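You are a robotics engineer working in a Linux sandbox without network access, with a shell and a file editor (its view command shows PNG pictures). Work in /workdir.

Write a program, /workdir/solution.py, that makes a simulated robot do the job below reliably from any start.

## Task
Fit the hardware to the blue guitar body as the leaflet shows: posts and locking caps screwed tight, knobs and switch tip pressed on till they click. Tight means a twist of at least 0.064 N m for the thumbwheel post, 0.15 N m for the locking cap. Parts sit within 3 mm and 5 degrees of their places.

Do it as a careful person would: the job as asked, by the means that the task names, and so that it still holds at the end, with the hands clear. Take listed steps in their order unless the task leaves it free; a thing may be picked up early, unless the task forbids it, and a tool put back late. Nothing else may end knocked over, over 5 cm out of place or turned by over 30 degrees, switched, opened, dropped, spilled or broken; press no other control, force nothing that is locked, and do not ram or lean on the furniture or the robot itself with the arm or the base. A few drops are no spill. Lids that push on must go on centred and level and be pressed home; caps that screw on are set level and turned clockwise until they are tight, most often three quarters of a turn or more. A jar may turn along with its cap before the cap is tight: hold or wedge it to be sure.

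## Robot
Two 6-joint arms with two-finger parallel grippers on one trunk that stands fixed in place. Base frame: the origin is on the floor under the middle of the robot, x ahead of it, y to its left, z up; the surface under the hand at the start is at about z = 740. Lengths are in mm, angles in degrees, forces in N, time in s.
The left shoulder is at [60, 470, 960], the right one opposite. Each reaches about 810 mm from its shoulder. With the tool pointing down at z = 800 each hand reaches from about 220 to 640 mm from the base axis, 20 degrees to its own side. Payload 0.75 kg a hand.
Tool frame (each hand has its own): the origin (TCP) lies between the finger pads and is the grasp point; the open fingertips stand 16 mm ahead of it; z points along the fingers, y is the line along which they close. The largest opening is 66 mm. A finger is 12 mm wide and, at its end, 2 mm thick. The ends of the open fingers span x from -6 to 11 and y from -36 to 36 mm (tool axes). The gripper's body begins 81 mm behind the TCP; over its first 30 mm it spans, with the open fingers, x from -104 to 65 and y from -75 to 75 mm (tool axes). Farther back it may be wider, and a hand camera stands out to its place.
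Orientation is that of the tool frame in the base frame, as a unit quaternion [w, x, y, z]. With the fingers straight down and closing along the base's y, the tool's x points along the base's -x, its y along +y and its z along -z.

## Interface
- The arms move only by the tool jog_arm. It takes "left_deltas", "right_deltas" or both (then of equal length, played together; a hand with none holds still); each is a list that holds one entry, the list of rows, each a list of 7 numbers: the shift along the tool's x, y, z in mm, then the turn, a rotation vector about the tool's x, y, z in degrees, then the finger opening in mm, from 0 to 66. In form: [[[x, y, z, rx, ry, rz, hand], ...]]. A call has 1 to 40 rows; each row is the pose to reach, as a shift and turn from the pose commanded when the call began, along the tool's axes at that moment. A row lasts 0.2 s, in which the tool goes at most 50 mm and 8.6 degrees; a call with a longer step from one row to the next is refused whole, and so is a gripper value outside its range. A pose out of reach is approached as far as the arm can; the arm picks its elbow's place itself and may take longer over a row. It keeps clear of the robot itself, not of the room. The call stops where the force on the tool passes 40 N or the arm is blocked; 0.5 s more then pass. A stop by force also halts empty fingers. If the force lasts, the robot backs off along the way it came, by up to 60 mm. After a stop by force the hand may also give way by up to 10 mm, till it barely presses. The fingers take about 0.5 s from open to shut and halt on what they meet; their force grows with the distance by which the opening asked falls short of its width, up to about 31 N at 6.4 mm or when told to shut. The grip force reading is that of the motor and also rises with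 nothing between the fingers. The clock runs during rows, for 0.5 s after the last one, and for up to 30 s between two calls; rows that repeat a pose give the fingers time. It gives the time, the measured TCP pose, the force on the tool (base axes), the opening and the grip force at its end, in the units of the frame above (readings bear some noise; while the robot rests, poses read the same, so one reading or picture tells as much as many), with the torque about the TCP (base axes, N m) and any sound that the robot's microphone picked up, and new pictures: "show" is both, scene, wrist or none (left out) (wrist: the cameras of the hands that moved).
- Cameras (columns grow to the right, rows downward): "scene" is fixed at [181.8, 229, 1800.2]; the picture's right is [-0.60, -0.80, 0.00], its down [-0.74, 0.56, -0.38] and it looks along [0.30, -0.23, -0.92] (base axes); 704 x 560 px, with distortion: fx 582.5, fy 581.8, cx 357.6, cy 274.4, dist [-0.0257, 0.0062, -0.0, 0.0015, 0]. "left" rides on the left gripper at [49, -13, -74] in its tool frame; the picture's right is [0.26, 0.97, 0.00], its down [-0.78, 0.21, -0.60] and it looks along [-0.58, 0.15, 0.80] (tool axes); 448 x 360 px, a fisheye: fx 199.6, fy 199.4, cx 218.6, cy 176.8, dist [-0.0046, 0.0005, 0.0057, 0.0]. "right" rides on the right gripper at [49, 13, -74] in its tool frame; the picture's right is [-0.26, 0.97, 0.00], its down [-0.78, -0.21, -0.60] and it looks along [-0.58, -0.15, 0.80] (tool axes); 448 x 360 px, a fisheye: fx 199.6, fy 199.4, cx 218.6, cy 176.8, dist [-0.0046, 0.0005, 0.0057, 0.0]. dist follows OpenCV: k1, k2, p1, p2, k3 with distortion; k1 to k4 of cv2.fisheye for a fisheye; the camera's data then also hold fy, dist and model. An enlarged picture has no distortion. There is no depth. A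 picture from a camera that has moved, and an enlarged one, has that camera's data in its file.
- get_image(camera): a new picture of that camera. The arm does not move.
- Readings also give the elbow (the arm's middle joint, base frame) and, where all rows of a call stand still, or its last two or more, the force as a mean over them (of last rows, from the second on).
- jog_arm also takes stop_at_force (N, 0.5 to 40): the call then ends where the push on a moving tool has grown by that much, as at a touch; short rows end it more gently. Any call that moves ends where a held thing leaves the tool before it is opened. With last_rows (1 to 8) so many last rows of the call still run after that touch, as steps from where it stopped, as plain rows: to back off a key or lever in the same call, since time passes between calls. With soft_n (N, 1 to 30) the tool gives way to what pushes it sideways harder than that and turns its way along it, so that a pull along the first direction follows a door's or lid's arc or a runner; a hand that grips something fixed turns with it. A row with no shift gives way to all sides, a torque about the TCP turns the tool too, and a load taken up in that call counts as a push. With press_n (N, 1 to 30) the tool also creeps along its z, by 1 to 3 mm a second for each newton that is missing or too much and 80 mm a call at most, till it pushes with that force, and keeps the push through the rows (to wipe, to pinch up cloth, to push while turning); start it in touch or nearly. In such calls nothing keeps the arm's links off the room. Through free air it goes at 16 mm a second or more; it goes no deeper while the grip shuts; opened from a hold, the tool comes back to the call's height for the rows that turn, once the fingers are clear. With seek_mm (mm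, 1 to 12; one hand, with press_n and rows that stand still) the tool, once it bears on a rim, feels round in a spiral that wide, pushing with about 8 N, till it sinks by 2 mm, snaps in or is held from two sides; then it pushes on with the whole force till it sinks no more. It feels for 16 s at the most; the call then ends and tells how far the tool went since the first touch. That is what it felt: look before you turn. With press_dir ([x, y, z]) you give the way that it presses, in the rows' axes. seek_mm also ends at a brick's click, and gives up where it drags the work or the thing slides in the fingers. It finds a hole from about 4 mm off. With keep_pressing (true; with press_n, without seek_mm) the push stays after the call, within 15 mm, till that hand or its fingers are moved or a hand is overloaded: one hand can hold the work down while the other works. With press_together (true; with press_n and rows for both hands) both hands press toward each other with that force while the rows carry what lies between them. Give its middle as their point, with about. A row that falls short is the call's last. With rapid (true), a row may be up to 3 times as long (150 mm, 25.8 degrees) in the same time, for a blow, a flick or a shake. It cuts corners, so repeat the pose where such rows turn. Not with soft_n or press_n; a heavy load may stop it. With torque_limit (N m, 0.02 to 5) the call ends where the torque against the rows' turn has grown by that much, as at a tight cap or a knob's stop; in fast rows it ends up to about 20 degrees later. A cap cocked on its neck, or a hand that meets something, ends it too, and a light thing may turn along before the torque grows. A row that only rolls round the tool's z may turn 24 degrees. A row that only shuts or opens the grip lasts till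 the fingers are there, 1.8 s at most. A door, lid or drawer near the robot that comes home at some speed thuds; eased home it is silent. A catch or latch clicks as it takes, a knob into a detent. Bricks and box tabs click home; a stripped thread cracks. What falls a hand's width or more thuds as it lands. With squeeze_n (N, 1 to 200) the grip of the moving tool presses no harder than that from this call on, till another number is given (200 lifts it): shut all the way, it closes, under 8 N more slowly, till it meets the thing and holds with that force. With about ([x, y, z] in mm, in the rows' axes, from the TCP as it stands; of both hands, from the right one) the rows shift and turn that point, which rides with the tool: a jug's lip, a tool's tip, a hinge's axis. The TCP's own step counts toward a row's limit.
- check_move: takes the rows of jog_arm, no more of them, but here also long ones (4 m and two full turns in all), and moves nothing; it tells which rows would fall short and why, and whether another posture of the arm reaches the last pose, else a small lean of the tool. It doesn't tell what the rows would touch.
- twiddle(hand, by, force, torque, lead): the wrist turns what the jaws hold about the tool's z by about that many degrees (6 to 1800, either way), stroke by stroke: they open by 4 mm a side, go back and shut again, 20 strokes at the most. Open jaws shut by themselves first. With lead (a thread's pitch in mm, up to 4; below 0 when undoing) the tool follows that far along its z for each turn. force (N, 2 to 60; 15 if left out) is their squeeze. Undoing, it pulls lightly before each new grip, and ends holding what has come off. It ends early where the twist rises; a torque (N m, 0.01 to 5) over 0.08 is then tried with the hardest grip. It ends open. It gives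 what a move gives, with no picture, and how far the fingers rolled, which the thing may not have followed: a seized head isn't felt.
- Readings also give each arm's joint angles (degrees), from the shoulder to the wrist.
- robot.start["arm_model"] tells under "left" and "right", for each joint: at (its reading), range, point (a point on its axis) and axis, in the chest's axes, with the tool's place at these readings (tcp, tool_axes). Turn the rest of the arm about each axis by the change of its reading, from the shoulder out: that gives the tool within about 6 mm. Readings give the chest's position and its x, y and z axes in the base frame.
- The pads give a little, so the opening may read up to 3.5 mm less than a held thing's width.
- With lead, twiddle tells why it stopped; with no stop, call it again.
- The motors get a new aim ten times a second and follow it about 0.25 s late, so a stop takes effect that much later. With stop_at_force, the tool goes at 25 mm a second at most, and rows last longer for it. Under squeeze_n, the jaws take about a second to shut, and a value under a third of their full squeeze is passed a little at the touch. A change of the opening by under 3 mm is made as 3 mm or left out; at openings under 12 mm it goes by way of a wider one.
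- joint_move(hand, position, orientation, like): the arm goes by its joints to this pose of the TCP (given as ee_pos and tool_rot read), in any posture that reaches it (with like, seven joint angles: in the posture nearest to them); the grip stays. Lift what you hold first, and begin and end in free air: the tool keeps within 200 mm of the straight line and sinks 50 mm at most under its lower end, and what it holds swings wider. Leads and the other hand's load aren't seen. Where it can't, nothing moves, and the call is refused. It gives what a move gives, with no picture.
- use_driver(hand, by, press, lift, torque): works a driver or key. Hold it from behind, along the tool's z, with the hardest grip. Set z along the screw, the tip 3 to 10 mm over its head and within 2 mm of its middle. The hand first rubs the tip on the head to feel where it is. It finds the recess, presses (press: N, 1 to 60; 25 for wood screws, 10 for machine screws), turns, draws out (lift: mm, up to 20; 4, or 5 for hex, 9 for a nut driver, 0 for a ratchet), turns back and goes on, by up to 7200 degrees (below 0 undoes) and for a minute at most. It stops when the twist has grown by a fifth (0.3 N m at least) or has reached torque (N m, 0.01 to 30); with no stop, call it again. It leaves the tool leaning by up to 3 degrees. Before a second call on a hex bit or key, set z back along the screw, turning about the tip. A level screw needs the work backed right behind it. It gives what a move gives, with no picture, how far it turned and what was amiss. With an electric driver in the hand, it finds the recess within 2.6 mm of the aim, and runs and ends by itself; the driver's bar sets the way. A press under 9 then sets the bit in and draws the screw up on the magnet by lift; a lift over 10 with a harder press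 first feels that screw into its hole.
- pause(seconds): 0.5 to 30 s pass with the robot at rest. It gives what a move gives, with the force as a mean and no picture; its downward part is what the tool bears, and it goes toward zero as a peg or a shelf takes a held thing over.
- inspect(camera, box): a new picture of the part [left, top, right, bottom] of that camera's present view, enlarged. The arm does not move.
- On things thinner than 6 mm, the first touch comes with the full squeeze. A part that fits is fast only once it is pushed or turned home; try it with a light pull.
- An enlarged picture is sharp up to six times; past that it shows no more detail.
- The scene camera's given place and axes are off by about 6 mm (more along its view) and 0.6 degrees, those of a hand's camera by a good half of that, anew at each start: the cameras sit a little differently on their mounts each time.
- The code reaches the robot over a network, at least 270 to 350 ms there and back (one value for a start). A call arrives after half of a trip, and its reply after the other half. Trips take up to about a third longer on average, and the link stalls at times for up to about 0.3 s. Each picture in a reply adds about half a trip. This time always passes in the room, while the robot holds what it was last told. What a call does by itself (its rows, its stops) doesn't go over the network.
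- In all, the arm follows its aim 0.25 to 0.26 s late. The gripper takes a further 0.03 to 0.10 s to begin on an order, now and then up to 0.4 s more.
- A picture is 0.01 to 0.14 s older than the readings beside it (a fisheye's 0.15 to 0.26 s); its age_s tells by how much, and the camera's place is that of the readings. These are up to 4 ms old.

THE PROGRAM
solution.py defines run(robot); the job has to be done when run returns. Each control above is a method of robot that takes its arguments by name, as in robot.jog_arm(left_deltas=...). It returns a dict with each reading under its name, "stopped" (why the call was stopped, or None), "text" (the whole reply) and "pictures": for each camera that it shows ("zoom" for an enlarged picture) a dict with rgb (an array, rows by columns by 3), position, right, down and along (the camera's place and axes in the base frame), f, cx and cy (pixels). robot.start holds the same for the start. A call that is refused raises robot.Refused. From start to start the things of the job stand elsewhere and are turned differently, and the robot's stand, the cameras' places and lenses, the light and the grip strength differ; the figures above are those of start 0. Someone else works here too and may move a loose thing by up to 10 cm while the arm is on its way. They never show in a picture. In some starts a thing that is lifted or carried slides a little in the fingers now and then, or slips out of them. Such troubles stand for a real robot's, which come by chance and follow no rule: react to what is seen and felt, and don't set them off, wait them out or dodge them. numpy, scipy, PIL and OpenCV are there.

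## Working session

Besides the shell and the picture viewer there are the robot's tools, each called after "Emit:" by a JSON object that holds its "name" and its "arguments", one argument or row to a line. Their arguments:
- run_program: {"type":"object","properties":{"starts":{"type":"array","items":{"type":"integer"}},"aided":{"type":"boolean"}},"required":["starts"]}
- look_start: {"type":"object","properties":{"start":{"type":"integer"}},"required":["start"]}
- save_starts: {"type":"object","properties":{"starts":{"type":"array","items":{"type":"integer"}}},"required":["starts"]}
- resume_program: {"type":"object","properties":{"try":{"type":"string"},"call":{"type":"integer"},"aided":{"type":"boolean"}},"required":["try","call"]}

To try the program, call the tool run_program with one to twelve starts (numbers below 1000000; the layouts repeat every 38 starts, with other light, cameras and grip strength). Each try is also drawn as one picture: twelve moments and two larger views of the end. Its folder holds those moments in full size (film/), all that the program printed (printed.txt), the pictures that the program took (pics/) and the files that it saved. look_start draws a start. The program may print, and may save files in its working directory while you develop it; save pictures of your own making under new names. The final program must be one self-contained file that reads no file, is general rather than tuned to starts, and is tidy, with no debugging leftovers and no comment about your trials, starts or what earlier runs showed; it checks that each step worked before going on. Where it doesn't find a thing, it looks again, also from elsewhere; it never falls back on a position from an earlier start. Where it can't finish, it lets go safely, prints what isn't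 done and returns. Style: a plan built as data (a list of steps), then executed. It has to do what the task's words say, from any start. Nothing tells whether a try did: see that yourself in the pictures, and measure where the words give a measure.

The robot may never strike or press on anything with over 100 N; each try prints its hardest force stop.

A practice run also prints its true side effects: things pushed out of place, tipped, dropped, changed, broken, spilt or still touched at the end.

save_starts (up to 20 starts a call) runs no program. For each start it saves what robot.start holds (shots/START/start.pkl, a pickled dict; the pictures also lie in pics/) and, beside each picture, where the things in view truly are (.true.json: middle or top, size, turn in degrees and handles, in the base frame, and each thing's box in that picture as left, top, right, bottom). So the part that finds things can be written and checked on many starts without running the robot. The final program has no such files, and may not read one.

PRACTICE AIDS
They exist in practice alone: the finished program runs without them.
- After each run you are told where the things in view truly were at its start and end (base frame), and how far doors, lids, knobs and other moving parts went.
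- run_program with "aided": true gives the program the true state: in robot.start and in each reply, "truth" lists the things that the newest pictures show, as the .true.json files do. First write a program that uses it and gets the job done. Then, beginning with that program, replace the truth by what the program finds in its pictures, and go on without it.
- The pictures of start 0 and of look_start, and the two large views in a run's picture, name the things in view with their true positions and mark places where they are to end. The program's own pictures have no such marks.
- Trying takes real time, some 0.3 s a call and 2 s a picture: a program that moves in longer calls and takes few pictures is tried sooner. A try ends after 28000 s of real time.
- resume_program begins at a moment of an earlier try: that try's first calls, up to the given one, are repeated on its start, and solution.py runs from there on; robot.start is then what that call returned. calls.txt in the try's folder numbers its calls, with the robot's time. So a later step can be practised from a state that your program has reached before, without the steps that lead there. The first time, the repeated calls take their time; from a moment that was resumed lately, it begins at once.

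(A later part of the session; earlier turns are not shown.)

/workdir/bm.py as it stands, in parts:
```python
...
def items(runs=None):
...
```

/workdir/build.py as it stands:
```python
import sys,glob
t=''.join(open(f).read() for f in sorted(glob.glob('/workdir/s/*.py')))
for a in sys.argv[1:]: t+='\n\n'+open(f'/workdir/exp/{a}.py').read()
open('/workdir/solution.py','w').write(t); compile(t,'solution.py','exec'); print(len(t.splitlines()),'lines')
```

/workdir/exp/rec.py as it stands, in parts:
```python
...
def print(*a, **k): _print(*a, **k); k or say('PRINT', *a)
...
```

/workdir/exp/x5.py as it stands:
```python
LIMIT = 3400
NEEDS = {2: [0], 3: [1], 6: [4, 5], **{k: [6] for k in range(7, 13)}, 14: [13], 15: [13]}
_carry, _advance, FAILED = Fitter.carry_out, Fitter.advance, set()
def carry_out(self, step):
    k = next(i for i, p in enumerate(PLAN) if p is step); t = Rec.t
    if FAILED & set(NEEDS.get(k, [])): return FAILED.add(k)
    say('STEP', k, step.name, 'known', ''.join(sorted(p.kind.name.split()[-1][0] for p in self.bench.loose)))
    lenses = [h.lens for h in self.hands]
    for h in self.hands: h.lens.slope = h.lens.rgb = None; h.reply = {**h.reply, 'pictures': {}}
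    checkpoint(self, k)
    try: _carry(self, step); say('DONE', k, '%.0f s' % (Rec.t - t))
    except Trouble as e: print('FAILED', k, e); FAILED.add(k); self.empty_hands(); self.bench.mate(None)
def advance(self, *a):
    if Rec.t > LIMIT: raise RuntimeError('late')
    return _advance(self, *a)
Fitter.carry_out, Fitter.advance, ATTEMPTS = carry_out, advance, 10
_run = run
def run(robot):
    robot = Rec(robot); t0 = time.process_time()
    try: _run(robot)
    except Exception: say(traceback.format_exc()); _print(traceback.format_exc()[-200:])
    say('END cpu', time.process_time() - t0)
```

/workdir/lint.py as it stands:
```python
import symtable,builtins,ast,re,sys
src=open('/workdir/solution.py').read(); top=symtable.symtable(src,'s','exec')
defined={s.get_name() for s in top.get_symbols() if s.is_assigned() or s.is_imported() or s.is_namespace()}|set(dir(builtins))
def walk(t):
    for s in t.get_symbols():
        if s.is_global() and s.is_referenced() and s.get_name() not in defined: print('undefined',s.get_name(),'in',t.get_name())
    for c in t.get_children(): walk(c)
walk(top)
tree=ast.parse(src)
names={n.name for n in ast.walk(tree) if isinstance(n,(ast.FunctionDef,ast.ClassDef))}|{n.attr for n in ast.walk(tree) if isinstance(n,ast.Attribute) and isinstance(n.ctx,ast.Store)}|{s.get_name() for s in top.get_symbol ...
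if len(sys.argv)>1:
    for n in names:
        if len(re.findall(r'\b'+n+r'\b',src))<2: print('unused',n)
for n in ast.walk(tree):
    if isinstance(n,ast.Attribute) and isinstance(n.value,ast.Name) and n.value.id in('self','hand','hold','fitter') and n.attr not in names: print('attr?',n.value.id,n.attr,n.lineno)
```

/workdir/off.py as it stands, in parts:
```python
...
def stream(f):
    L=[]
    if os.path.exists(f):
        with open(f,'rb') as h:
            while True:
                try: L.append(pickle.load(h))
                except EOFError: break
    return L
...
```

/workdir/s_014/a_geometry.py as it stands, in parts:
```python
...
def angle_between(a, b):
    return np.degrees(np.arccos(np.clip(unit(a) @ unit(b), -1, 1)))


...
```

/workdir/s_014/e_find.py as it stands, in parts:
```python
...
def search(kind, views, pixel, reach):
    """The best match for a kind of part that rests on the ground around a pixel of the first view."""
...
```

```bash
cd /workdir && cat lg.py; python3 lg.py 'PRINT|STOPPED (?!.*torque)|REFRAME|FAILED' $(ls runs | grep ^014) | cut -c1-200 | head -150
```

```text
import sys,re
for run in sys.argv[2:]:
    print('==',run)
    for l in open(f'/workdir/runs/{run}/dev.txt'):
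        if re.search(sys.argv[1],l): print(re.sub(r'\[ ','[',re.sub(r' +',' ',l.rstrip()))[:200].replace('thumbwheel ','').replace('locking ',''))
== 014_start0
== 014_start1
[427 1080] PRINT bridge at (0, 44): the fingers did not get hold of it; looking again
[591 1453] PRINT FAILED 6 no bridge is to be seen
== 014_start10
[563 1332] STOPPED stopped in row 3 (right hand): the force on the tool passed its limit at 46 N (the readings are from after the stop); the commanded pose is now the measured one
[623 1450] PRINT saddle at (15.75, 44): it cannot be put on as it is held; setting it aside
[691 1574] PRINT saddle at (5.25, 44): it cannot be put on as it is held; setting it aside
[878 1879] REFRAME [0.82 3.98 0. 0. 0. 0.23]
== 014_start12
[210 460] PRINT post at (43, 44): it cannot be put on as it is held; setting it aside
[226 495] PRINT post at (43, 44): it cannot be put on as it is held; setting it aside
[485 1198] PRINT bridge at (0, 44): no grasp takes it to its place; looking again
[501 1246] PRINT bridge at (0, 44): no grasp takes it to its place; looking again
[508 1267] PRINT bridge at (0, 44): no grasp takes it to its place; looking again
[515 1286] PRINT bridge at (0, 44): no grasp takes it to its place; looking again
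[522 1307] PRINT bridge at (0, 44): no grasp takes it to its place; looking again
[529 1333] PRINT bridge at (0, 44): no grasp takes it to its place; looking again
[536 1357] PRINT bridge at (0, 44): no grasp takes it to its place; looking again
[543 1380] PRINT bridge at (0, 44): no grasp takes it to its place; looking again
[550 1404] PRINT bridge at (0, 44): no grasp takes it to its place; looking again
[558 1424] PRINT bridge at (0, 44): no grasp takes it to its place; looking again
[565 1473] PRINT FAILED 6 10 attempts were not enough
[567 1484] PRINT tailpiece at (0, 92): it is not where it was; looking again
[919 2290] REFRAME [2.5 -2.01 0. 0. 0. -0.95]
== 014_start13
[113 247] PRINT cream pickup at (0, -88): it is not where it was; looking again
[310 660] PRINT post at (43, 44): it is not where it was; looking again
[541 1303] PRINT bridge at (0, 44): it is not where it was; looking again
[717 1570] PRINT saddle at (26.25, 44): it does not go in; setting it aside
[862 1781] PRINT saddle at (26.25, 44): it does not go in; setting it aside
[863 1785] STOPPED stopped in row 19 (left hand): the held thing left the tool; the commanded pose is now the measured one
[864 1786] PRINT saddle at (26.25, 44): it slipped out of the fingers; looking again
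[960 1952] PRINT saddle at (15.75, 44): it cannot be put on as it is held; setting it aside
[1235 2370] PRINT saddle at (5.25, 44): it does not go in; setting it aside
[1381 2591] PRINT saddle at (5.25, 44): it does not go in; setting it aside
[1534 2821] PRINT saddle at (5.25, 44): it does not go in; setting it aside
[1698 3070] PRINT saddle at (5.25, 44): it does not go in; setting it aside
[1704 3086] PRINT saddle at (5.25, 44): it is not where it was; looking again
[1723 3121] PRINT saddle at (5.25, 44): it cannot be put on as it is held; setting it aside
[1735 3142] PRINT saddle at (5.25, 44): it cannot be put on as it is held; setting it aside
[1740 3150] PRINT saddle at (5.25, 44): it is not where it was; looking again
[1920 3432] PRINT saddle at (-5.25, 44): it does not go in; setting it aside
[1925 3445] PRINT saddle at (-5.25, 44): it is not where it was; looking again
== 014_start14
[99 222] PRINT cream pickup at (0, -88): it is not where it was; looking again
== 014_start18
[215 448] PRINT post at (43, 44): it cannot be put on as it is held; setting it aside
== 014_start4
[271 620] REFRAME [2.22 -1.93 0. 0. 0. -0.91]
[506 1216] PRINT bridge at (0, 44): it is not on its place; looking again
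[574 1397] PRINT bridge at (0, 44): the fingers did not get hold of it; looking again
[1061 2225] PRINT saddle at (-15.75, 44): it does not go in; setting it aside
[1185 2464] PRINT cap at (43, 92): it is not where it was; looking again
== 014_start6
[534 1328] PRINT bridge at (0, 44): the fingers did not get hold of it; looking again
== 014_start7
[101 229] PRINT cream pickup at (0, -88): it is not where it was; looking again
[202 435] PRINT post at (43, 44): it cannot be put on as it is held; setting it aside
[227 489] PRINT post at (43, 44): it cannot be put on as it is held; setting it aside
== 014_start8
[148 332] PRINT pickup ring at (0, 0): it is not where it was; looking again
== 014_start9
[222 481] PRINT post at (43, 44): it cannot be put on as it is held; setting it aside
[230 504] PRINT post at (43, 44): it is not where it was; looking again
[874 1871] PRINT saddle at (-15.75, 44): it is not on its place; looking again
[1385 3032] PRINT knob at (-92, 128): no grasp takes it to its place; looking again
```

```bash
cd /workdir && for d in runs/014_start*; do echo $d $(grep CHECK $d/dev.txt | sed 's/.*CHECK //' | tr '\n' ' ') '|' $(grep DONE $d/dev.txt | sed 's/.*DONE //; s/ s$//; s/ /:/' | tr '\n' ' '); done
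```

```text
runs/014_start0 True True True True | 0:49 1:72 2:62 3:72 4:300 5:258 6:64 7:81 8:45 9:45 10:45 11:56 12:46 13:92 14:276 15:290 16:56 17:76 18:61 19:56
runs/014_start1 True True True True | 0:46 1:77 2:42 3:67 4:326 5:321 13:86 14:338 15:291 16:67 17:68 18:88 19:52
runs/014_start10 True True True True | 0:99 1:104 2:96 3:91 4:413 5:320 6:101 7:68 8:107 9:152 10:101 11:81 12:63 13:54 14:412 15:381 16:68 17:61 18:68 19:52
runs/014_start12 True True False True | 0:53 1:89 2:84 3:78 4:445 5:311 13:199 14:493 15:365 16:69 17:75 18:105 19:82
runs/014_start13 True True | 0:84 1:275 2:74 3:86 4:387 5:255 6:70 7:543 8:256 9:1070 : try: _carry(self, step); say('DONE', k, '%.0f s' % (Rec.t - t))
runs/014_start14 True True True True | 0:53 1:99 2:46 3:74 4:328 5:285 6:50 7:53 8:42 9:52 10:45 11:48 12:52 13:89 14:323 15:286 16:74 17:83 18:70 19:62
runs/014_start18 True True True True | 0:50 1:83 2:48 3:81 4:399 5:326 6:55 7:54 8:66 9:75 10:54 11:70 12:155 13:97 14:327 15:314 16:63 17:57 18:66 19:57
runs/014_start4 True True False True | 0:55 1:91 2:40 3:68 4:366 5:317 6:609 7:70 8:65 9:139 10:56 11:297 12:51 13:91 14:385 15:375 16:63 17:81 18:70 : try: _carry(self, step); say('DONE', k, '%.0f s' % (Rec.t - t))
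runs/014_start6 True True True True | 0:201 1:85 2:73 3:71 4:370 5:363 6:80 7:88 8:102 9:89 10:87 11:92 12:91 13:54 14:390 15:281 16:64 17:58 18:67 19:54
runs/014_start7 False True True True | 0:52 1:104 2:50 3:69 4:434 5:276 6:53 7:55 8:50 9:56 10:53 11:84 12:70 13:93 14:415 15:317 16:65 17:88 18:100 19:83
runs/014_start8 True True True True | 0:84 1:88 2:102 3:77 4:338 5:435 6:52 7:119 8:47 9:120 10:68 11:93 12:136 13:59 14:320 15:276 16:50 17:57 18:55 19:56
runs/014_start9 False True True True | 0:88 1:76 2:88 3:78 4:427 5:256 6:44 7:100 8:95 9:81 10:187 11:402 12:131 13:68 14:346 15:324 16:52 17:58 18:86 19:58
```

```bash
cd /workdir && for s in 12 4 7 9; do echo == $s; grep -n -B22 'CHECK False' runs/014_start$s/dev.txt | grep -v settle | cut -c1-170 | tail -16; done; cat jt.py
```

```text
== 12
542-[841 2096]   turn 25  wary  of 25 0.08
544-[847 2110]   turn 24  wary  of 25 0.08
546-[848 2112] STOPPED stopped in row 5 (left hand): the torque grew by the amount asked; the commanded pose is now the measured one
547-[850 2116]   turn 16 STOP wary  of 25 0.08
549-[852 2120] STOPPED stopped in row 3 (left hand): the torque grew by the amount asked; the commanded pose is now the measured one
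550-[854 2123]   turn 5 STOP wary  of 25 0.08
551-[855 2123]   body [-0.22  2.07 -0.11  0.19  0.27  0.32] sc 0.66 seen 124
553-[857 2127] STOPPED stopped in row 5 (left hand): the torque grew by the amount asked; the commanded pose is now the measured one
554-[859 2131]   turn 14 STOP wary  of 25 0.08
556-[862 2138]   turn 24    of 25 
558-[864 2144]   turn 24    of 25 
560-[868 2153]   turn 24    of 25 
561-[869 2153]   body [ 0.76  2.24 -0.08  0.21  0.28  0.21] sc 0.66 seen 122
563-[873 2164]   turn 24  wary  of 25 0.15
564:[873 2164]   CHECK False
== 4
784-[1290 2781]   turn 26  wary  of 25 0.08
786-[1293 2790]   turn 25  wary  of 25 0.08
788-[1294 2792] STOPPED stopped in row 2 (left hand): the torque grew by the amount asked; the commanded pose is now the measured one
789-[1296 2795]   turn 5 STOP wary  of 25 0.08
790-[1297 2795]   body [-1.88  1.33  0.11 -0.08 -0.06  0.16] sc 0.80 seen 120
792-[1298 2797] STOPPED stopped in row 3 (left hand): the torque grew by the amount asked; the commanded pose is now the measured one
793-[1300 2801]   turn 5 STOP wary  of 25 0.08
795-[1302 2806] STOPPED stopped in row 5 (left hand): the torque grew by the amount asked; the commanded pose is now the measured one
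796-[1304 2810]   turn 16 STOP wary  of 25 0.08
798-[1306 2816]   turn 25    of 25 
800-[1308 2822]   turn 25    of 25 
801-[1309 2822]   body [-2.16  1.62  0.08 -0.12 -0.08  0.18] sc 0.80 seen 120
803-[1311 2828]   turn 24    of 25 
805-[1314 2836]   turn 25  wary  of 25 0.15
806:[1314 2836]   CHECK False
== 7
197-[332 791]   turn 25  wary  of 25 0.08
199-[335 799]   turn 26  wary  of 25 0.08
200-[336 799]   body [ 0.5   1.66  0.61 -0.05 -0.09  0.09] sc 0.85 seen 42
202-[338 803] STOPPED stopped in row 5 (left hand): the torque grew by the amount asked; the commanded pose is now the measured one
203-[340 807]   turn 14 STOP wary  of 25 0.08
205-[342 810] STOPPED stopped in row 4 (left hand): the torque grew by the amount asked; the commanded pose is now the measured one
206-[344 814]   turn 5 STOP wary  of 25 0.08
208-[345 815] STOPPED stopped in row 4 (left hand): the torque grew by the amount asked; the commanded pose is now the measured one
209-[347 818]   turn 5 STOP wary  of 25 0.08
211-[349 824]   turn 24    of 25 
212-[350 824]   body [ 0.57  1.85  0.72 -0.06 -0.07  0.3 ] sc 0.84 seen 45
214-[353 832]   turn 24    of 25 
216-[355 838]   turn 25    of 25 
218-[357 845]   turn 24  wary  of 25 0.1
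219:[357 845]   CHECK False
== 9
213-[347 832]   turn 25  wary  of 25 0.08
214-[348 832]   body [ 0.49  0.04  0.17  0.24  0.03 -0.09] sc 0.81 seen 122
216-[350 840]   turn 24  wary  of 25 0.08
218-[352 843] STOPPED stopped in row 4 (right hand): the torque grew by the amount asked; the commanded pose is now the measured one
219-[354 847]   turn 7 STOP wary  of 25 0.08
221-[356 851] STOPPED stopped in row 4 (right hand): the torque grew by the amount asked; the commanded pose is now the measured one
222-[358 854]   turn 8 STOP wary  of 25 0.08
224-[359 856] STOPPED stopped in row 4 (right hand): the torque grew by the amount asked; the commanded pose is now the measured one
225-[361 860]   turn 5 STOP wary  of 25 0.08
226-[362 860]   body [ 0.39 -0.21 -0.06  0.2   0.01 -0.12] sc 0.83 seen 127
228-[364 866]   turn 24    of 25 
230-[366 872]   turn 24    of 25 
232-[369 879]   turn 25    of 25 
234-[372 888]   turn 25  wary  of 25 0.1
235:[372 888]   CHECK False
from off import *
def joints_log(run):
    aim={}; out=[]
    for n,name,k,r in stream(f'runs/{run}/log.pkl'):
        if name=='inspect' or name=='start': continue
        side=k.get('hand') or ('left' if 'left_deltas' in k else 'right'); sign=SIDES[side]; base=np.array([60,-470*sign,960])
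        q=np.array(r[f'{side}_joint angles'])[[0,1,3,4,5,6]]*np.array([sign,1,1,sign,1,sign])
        tool=pose(r[f'{side}_ee_pos']-base,Rotation.from_quat(np.roll(r[f'{side}_tool_rot'],-1)).as_matrix())
        q=q+np.linalg.lstsq(np.vstack([jacobian(q),1.4*np.eye(6)]),np.r_[change_to(tool,forward(q)),np.zeros(6)],rcond=None)[0]
        if name=='joint_move':
            aim[side]=pose(np.array(k['position'])-base,Rotation.from_quat(np.roll(k['orientation'],-1)).as_matrix()); A=backward(aim[side])[None]
        else:
            T=[aim[side]@pose(row[:3],turn(np.array(row[3:6]))) for row in k[side+'_deltas'][0]]; aim[side]=T[-1]; A=backward(np.array(T))
        out.append((n,side,r['time'],A,q,r))
    return out
if __name__=='__main__':
    run,a,b=sys.argv[1],int(sys.argv[2]),int(sys.argv[3]); last={}
    f=lambda v:' '.join('%5.2f'%x for x in v)
    for n,side,t,A,q,r in joints_log(run):
        if a<=n<=b and side in last and len(A)>2:
            sense=np.sign((A[-2]-A[-1]).round(3)); 
            print(n,side[0],len(A),'| peak-q0',f(A[-2]-last[side]),'| moved',f(q-last[side]),'| peak-q',f(A[-2]-q),'| fr',f(A[-2]-A[-1]))
        last[side]=q
```

```bash
cd /workdir && python3 - <<'E'
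from off import *
L=stream('runs/014_start4/log.pkl')
for n,name,k,r in L:
    if 1288<=n<=1316:
        print(n,name,{a:b for a,b in k.items() if 'deltas' not in a and a not in('position','orientation','box')},r.get('left_ft_torque'),r.get('left_ft_force'),r.get('left_grip_width'),r.get('left_finger_force'),r.get('left_joint angles'),[ (t['name'],t.get('yaw'),t['centre']) for t in r.get('truth',[]) if 'cap' in t['name']][:1])
print([t for n,name,k,r in L for t in r.get('truth',[]) if 'cap' in t['name']][-1])
E
```

```text
1288 jog_arm {} [-0.02, -0.01, 0.02] [2.4, -1.3, 0.2] 25.8 0.0 [44.0, 59.4, 0.0, 42.3, -28.7, 63.4, 63.9] [('locking cap', 15.0, [722.0, -223.0, 746.0])]
1289 jog_arm {'squeeze_n': 200, 'torque_limit': 0.08} [-0.18, -0.16, -0.05] [0.1, 0.0, -0.3] 18.8 23.0 [40.5, 51.0, 0.0, 58.7, -19.5, 44.9, 35.7] [('locking cap', 15.0, [722.0, -223.0, 746.0])]
1290 jog_arm {} [0.01, 0.06, -0.01] [3.9, -3.5, -0.6] 25.8 0.1 [43.9, 59.4, 0.0, 42.6, -28.6, 63.2, 63.3] [('locking cap', 15.0, [722.0, -223.0, 746.0])]
1291 jog_arm {} [-0.08, -0.05, -0.04] [-1.0, 1.2, 0.1] 25.8 0.1 [43.9, 59.0, 0.0, 43.0, -28.3, 62.9, 63.4] [('locking cap', 15.0, [722.0, -223.0, 746.0])]
1292 jog_arm {'squeeze_n': 200, 'torque_limit': 0.08} [0.11, -0.03, 0.09] [0.0, 1.3, -0.6] 18.6 22.9 [40.6, 50.8, 0.0, 59.1, -19.8, 45.0, 36.2] [('locking cap', 15.0, [722.0, -223.0, 746.0])]
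1293 jog_arm {} [-0.04, -0.11, -0.07] [-3.8, 3.0, 0.0] 25.6 0.0 [44.0, 59.5, 0.0, 42.0, -28.4, 63.6, 63.1] [('locking cap', 15.0, [722.0, -223.0, 746.0])]
1294 jog_arm {'squeeze_n': 200, 'torque_limit': 0.08} [-0.07, -0.05, -0.11] [-3.3, 1.3, 1.1] 18.6 23.3 [43.8, 58.7, 0.0, 43.6, -28.4, 62.3, 62.6] [('locking cap', 15.0, [722.0, -223.0, 746.0])]
1295 joint_move {'hand': 'left'} [-0.11, -0.13, -0.13] [-0.2, 0.2, 0.1] 18.6 22.9 [43.8, 58.7, 0.0, 43.6, -28.4, 62.3, 62.6] [('locking cap', 15.0, [722.0, -223.0, 746.0])]
1296 jog_arm {} [0.0, -0.02, -0.02] [1.7, -0.5, -0.6] 25.6 0.0 [44.1, 59.6, 0.0, 42.0, -28.5, 63.6, 63.7] [('locking cap', 15.0, [722.0, -223.0, 746.0])]
1297 inspect {'camera': 'left'} None None None None None [('locking cap', 15.0, [722.0, -223.0, 746.0])]
1298 jog_arm {'squeeze_n': 200, 'torque_limit': 0.08} [-0.03, -0.14, -0.15] [-2.6, 3.5, -0.9] 18.6 23.4 [43.8, 58.5, 0.0, 44.1, -28.3, 61.8, 62.3] [('locking cap', 15.0, [722.0, -223.0, 746.0])]
1299 joint_move {'hand': 'left'} [0.06, 0.05, 0.06] [4.8, -3.5, -0.8] 18.6 23.2 [43.8, 58.6, 0.0, 44.1, -28.3, 61.9, 62.4] [('locking cap', 15.0, [722.0, -223.0, 746.0])]
1300 jog_arm {} [-0.07, -0.08, -0.06] [-3.2, 3.5, -1.0] 25.6 0.1 [43.8, 59.2, 0.0, 42.9, -28.4, 63.2, 63.6] [('locking cap', 15.0, [722.0, -223.0, 746.0])]
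1301 jog_arm {} [0.06, 0.08, 0.04] [5.0, -3.8, -0.9] 25.6 0.2 [43.8, 59.0, 0.0, 43.2, -28.1, 62.9, 63.3] [('locking cap', 15.0, [722.0, -223.0, 746.0])]
1302 jog_arm {'squeeze_n': 200, 'torque_limit': 0.08} [-0.12, -0.05, -0.14] [-2.9, 3.1, -0.2] 18.8 22.8 [41.9, 52.6, 0.0, 55.8, -23.7, 49.7, 46.9] [('locking cap', 15.0, [722.0, -223.0, 746.0])]
1303 joint_move {'hand': 'left'} [0.02, 0.03, -0.04] [4.1, -4.0, 0.0] 18.6 23.0 [41.9, 52.6, 0.0, 55.8, -23.8, 49.7, 47.0] [('locking cap', 15.0, [722.0, -223.0, 746.0])]
1304 jog_arm {} [-0.1, 0.0, -0.02] [-2.7, 3.0, -0.8] 25.6 0.1 [44.0, 59.1, 0.0, 42.8, -28.6, 63.4, 63.9] [('locking cap', 15.0, [722.0, -223.0, 746.0])]
1305 jog_arm {'squeeze_n': 200} [0.12, 0.0, 0.16] [-0.9, 1.1, 1.0] 18.8 22.9 [40.7, 50.7, 0.0, 59.2, -19.9, 45.3, 36.8] [('locking cap', 15.0, [722.0, -223.0, 746.0])]
1306 jog_arm {} [-0.05, 0.0, 0.02] [0.7, -0.4, -0.1] 25.8 0.2 [43.9, 59.2, 0.0, 42.5, -28.6, 63.2, 63.5] [('locking cap', 15.0, [722.0, -223.0, 746.0])]
1307 jog_arm {'squeeze_n': 200} [0.0, -0.13, 0.08] [-1.5, 1.0, 0.6] 18.8 22.3 [40.7, 50.5, 0.0, 59.9, -20.1, 44.5, 37.1] [('locking cap', 15.0, [722.0, -223.0, 746.0])]
1308 jog_arm {} [-0.04, -0.07, -0.07] [-1.9, 2.9, -0.5] 25.8 0.0 [44.0, 59.2, 0.0, 42.6, -28.5, 63.2, 63.5] [('locking cap', 15.0, [722.0, -223.0, 746.0])]
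1309 inspect {'camera': 'left'} None None None None None [('locking cap', 15.0, [722.0, -223.0, 746.0])]
1310 jog_arm {'squeeze_n': 200} [0.07, -0.08, 0.07] [-1.1, 0.0, 4.2] 18.8 22.8 [40.8, 50.6, 0.0, 59.6, -20.3, 44.9, 37.3] [('locking cap', 15.0, [722.0, -223.0, 746.0])]
1311 jog_arm {} [-0.03, -0.05, -0.04] [3.9, -1.8, -0.4] 25.8 0.1 [44.0, 59.1, 0.0, 43.2, -28.6, 62.9, 63.9] [('locking cap', 15.0, [722.0, -223.0, 746.0])]
1312 jog_arm {} [0.06, 0.05, 0.02] [1.8, -1.8, -0.1] 25.8 0.0 [44.0, 59.1, 0.0, 43.2, -29.0, 62.9, 64.5] [('locking cap', 15.0, [722.0, -223.0, 746.0])]
1313 jog_arm {'squeeze_n': 200, 'torque_limit': 0.15} [-0.04, -0.13, 0.08] [-2.5, 3.0, -0.2] 18.8 22.8 [40.7, 50.4, 0.0, 60.2, -20.0, 44.5, 37.0] [('locking cap', 15.0, [722.0, -223.0, 746.0])]
1314 jog_arm {} [-0.07, -0.1, -0.05] [-3.5, 2.6, -1.3] 25.8 0.1 [44.0, 58.9, 0.0, 43.6, -28.7, 62.8, 63.9] [('locking cap', 15.0, [722.0, -223.0, 746.0])]
1315 jog_arm {} [-0.02, -0.07, -0.03] [-1.7, 0.7, 0.0] 25.8 0.0 [44.0, 57.4, 0.0, 43.0, -28.2, 64.4, 62.5] [('locking cap', 15.0, [722.0, -223.0, 746.0])]
1316 jog_arm {} [0.07, -0.06, 0.01] [-0.8, 0.2, -1.0] 25.8 0.1 [0.2, -19.9, 0.0, 118.9, -1.8, 81.7, -0.2] [('locking cap', 15.0, [722.0, -223.0, 746.0])]
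{'name': 'locking cap', 'centre': [579.0, 91.0, 814.0], 'size': [20.0, 20.0, 12.0], 'yaw': 117.0, 'tilt': 0, 'foot_top_z': [808.0, 820.0]}
```

```bash
cd /workdir && python3 - <<'E'
from off import *
import re
for d in sorted(glob.glob('runs/01[34]_start*')):
    L=stream(d+'/log.pkl'); out=[]
    for n,name,k,r in L:
        if name=='jog_arm' and k.get('torque_limit') in (0.15,0.1):
            side='left' if 'left_deltas' in k else 'right'
            q=r[side+'_tool_rot']; lean=angle_between(Rotation.from_quat(np.roll(q,-1)).as_matrix()[:,2],-Z)
            out.append('%s%s F%.0f lean%.0f %s'%('cap ' if k['torque_limit']==.15 else 'post ',side[0],r[side+'_finger_force'],lean,'STOP@'+re.search(r'row (\d+)',r['stopped'])[1]+'/%d'%len(k[side+'_deltas'][0]) if r['stopped'] else 'no'))
    print(d[5:],' | '.join(out))
E
```

```text
013_start10 
013_start11 
013_start12 
013_start16 
013_start18 
013_start2 
013_start3 
013_start4 
013_start5 
013_start6 
013_start7 
013_start8 
014_start0 post l F22 lean17 STOP@4/9 | post l F22 lean4 STOP@4/9 | cap l F31 lean4 STOP@4/9 | cap l F30 lean3 STOP@7/9
014_start1 post l F20 lean26 STOP@4/9 | post l F20 lean2 STOP@3/9 | cap l F33 lean19 STOP@5/9 | cap l F32 lean3 STOP@4/9
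014_start10 post l F21 lean36 STOP@4/9 | post l F22 lean22 STOP@4/9 | cap l F21 lean31 STOP@3/9 | cap l F21 lean3 STOP@8/9
014_start12 post l F20 lean36 STOP@3/9 | post l F19 lean17 STOP@3/9 | cap l F33 lean31 no | cap l F33 lean2 STOP@6/9
014_start13 post r F24 lean4 STOP@4/9 | post r F22 lean1 STOP@5/9
014_start14 post l F22 lean13 STOP@5/9 | post l F22 lean2 STOP@4/9 | cap l F32 lean2 STOP@4/9 | cap l F32 lean2 STOP@4/9
014_start18 post l F23 lean13 STOP@4/9 | post l F24 lean2 STOP@4/9 | cap l F27 lean2 STOP@4/9 | cap l F27 lean2 STOP@4/9
014_start4 post l F22 lean35 STOP@4/9 | post l F23 lean21 STOP@2/9 | cap l F23 lean30 no | cap l F23 lean2 STOP@7/9
014_start6 post r F20 lean25 STOP@3/9 | post r F19 lean1 STOP@5/9 | cap r F33 lean30 STOP@3/9 | cap r F32 lean14 STOP@4/9
014_start7 post l F22 lean27 no | post l F22 lean3 STOP@4/9 | cap l F28 lean23 STOP@3/9 | cap l F28 lean3 STOP@4/9
014_start8 post r F22 lean7 STOP@4/9 | post r F22 lean2 STOP@4/9 | cap r F32 lean26 STOP@4/9 | cap r F32 lean2 STOP@4/9
014_start9 post r F20 lean28 no | post r F20 lean5 STOP@4/9 | cap r F33 lean32 STOP@4/9 | cap r F33 lean20 STOP@4/9
```

```bash
cd /workdir && sed -i 's/^LIMIT = 3400/LIMIT = 3600/' exp/x5.py && python3 build.py rec x5 && python3 lint.py | head -20; timeout 400 python3 mock.py runs/014_start10/state_*_0.pkl 'range(9)'
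```

```text
2467 lines
attr? self STIFFNESS 1274
attr? self snug 2300
attr? self SIZE 486
attr? self SPREAD 968
attr? self MOUNT 976
attr? self OFFSET 979
attr? self SPREAD 1006
attr? self SPREAD 1013
attr? self mouth 2300
attr? self SPREAD 967
attr? self SHIFT 972
attr? self FLEX 979
attr? self OFFSET 995
attr? self CORNER 499
attr? self CORNER 490
attr? self SIZE 500
attr? self SIZE 500
attr? self OFFSET 990
0 black pickup at (0, 0) sim 45 cpu 1 [l F 53>53] l31/156
1 cream pickup at (0, -88) sim 76 cpu 2 [l via 39>45] [r F 38>38] r31/156
2 pickup ring at (0, 0) sim 47 cpu 1 [l F 44>45] l33/153
3 pickup ring at (0, -88) sim 73 cpu 1 [l via 1>0] [r F 30>30] r46/153
4 thumbwheel post at (43, 44) sim 281 cpu 3 [r via 15>28] [r F 9>38] r43/142 stroke left 80 lean 35 n27/1595
5 thumbwheel post at (-43, 44) sim 261 cpu 2 [r via 26>15] [r F 45>45] r30/143 stroke left 125 lean 20 n21/1595
6 bridge at (0, 44) sim 81 cpu 15 [r F 38>38] r32/156
7 saddle at (26.25, 44) sim 46 cpu 1 [l F 30>30] l44/134
8 saddle at (15.75, 44) sim 35 cpu 1 [l F 30>30] l44/134
```

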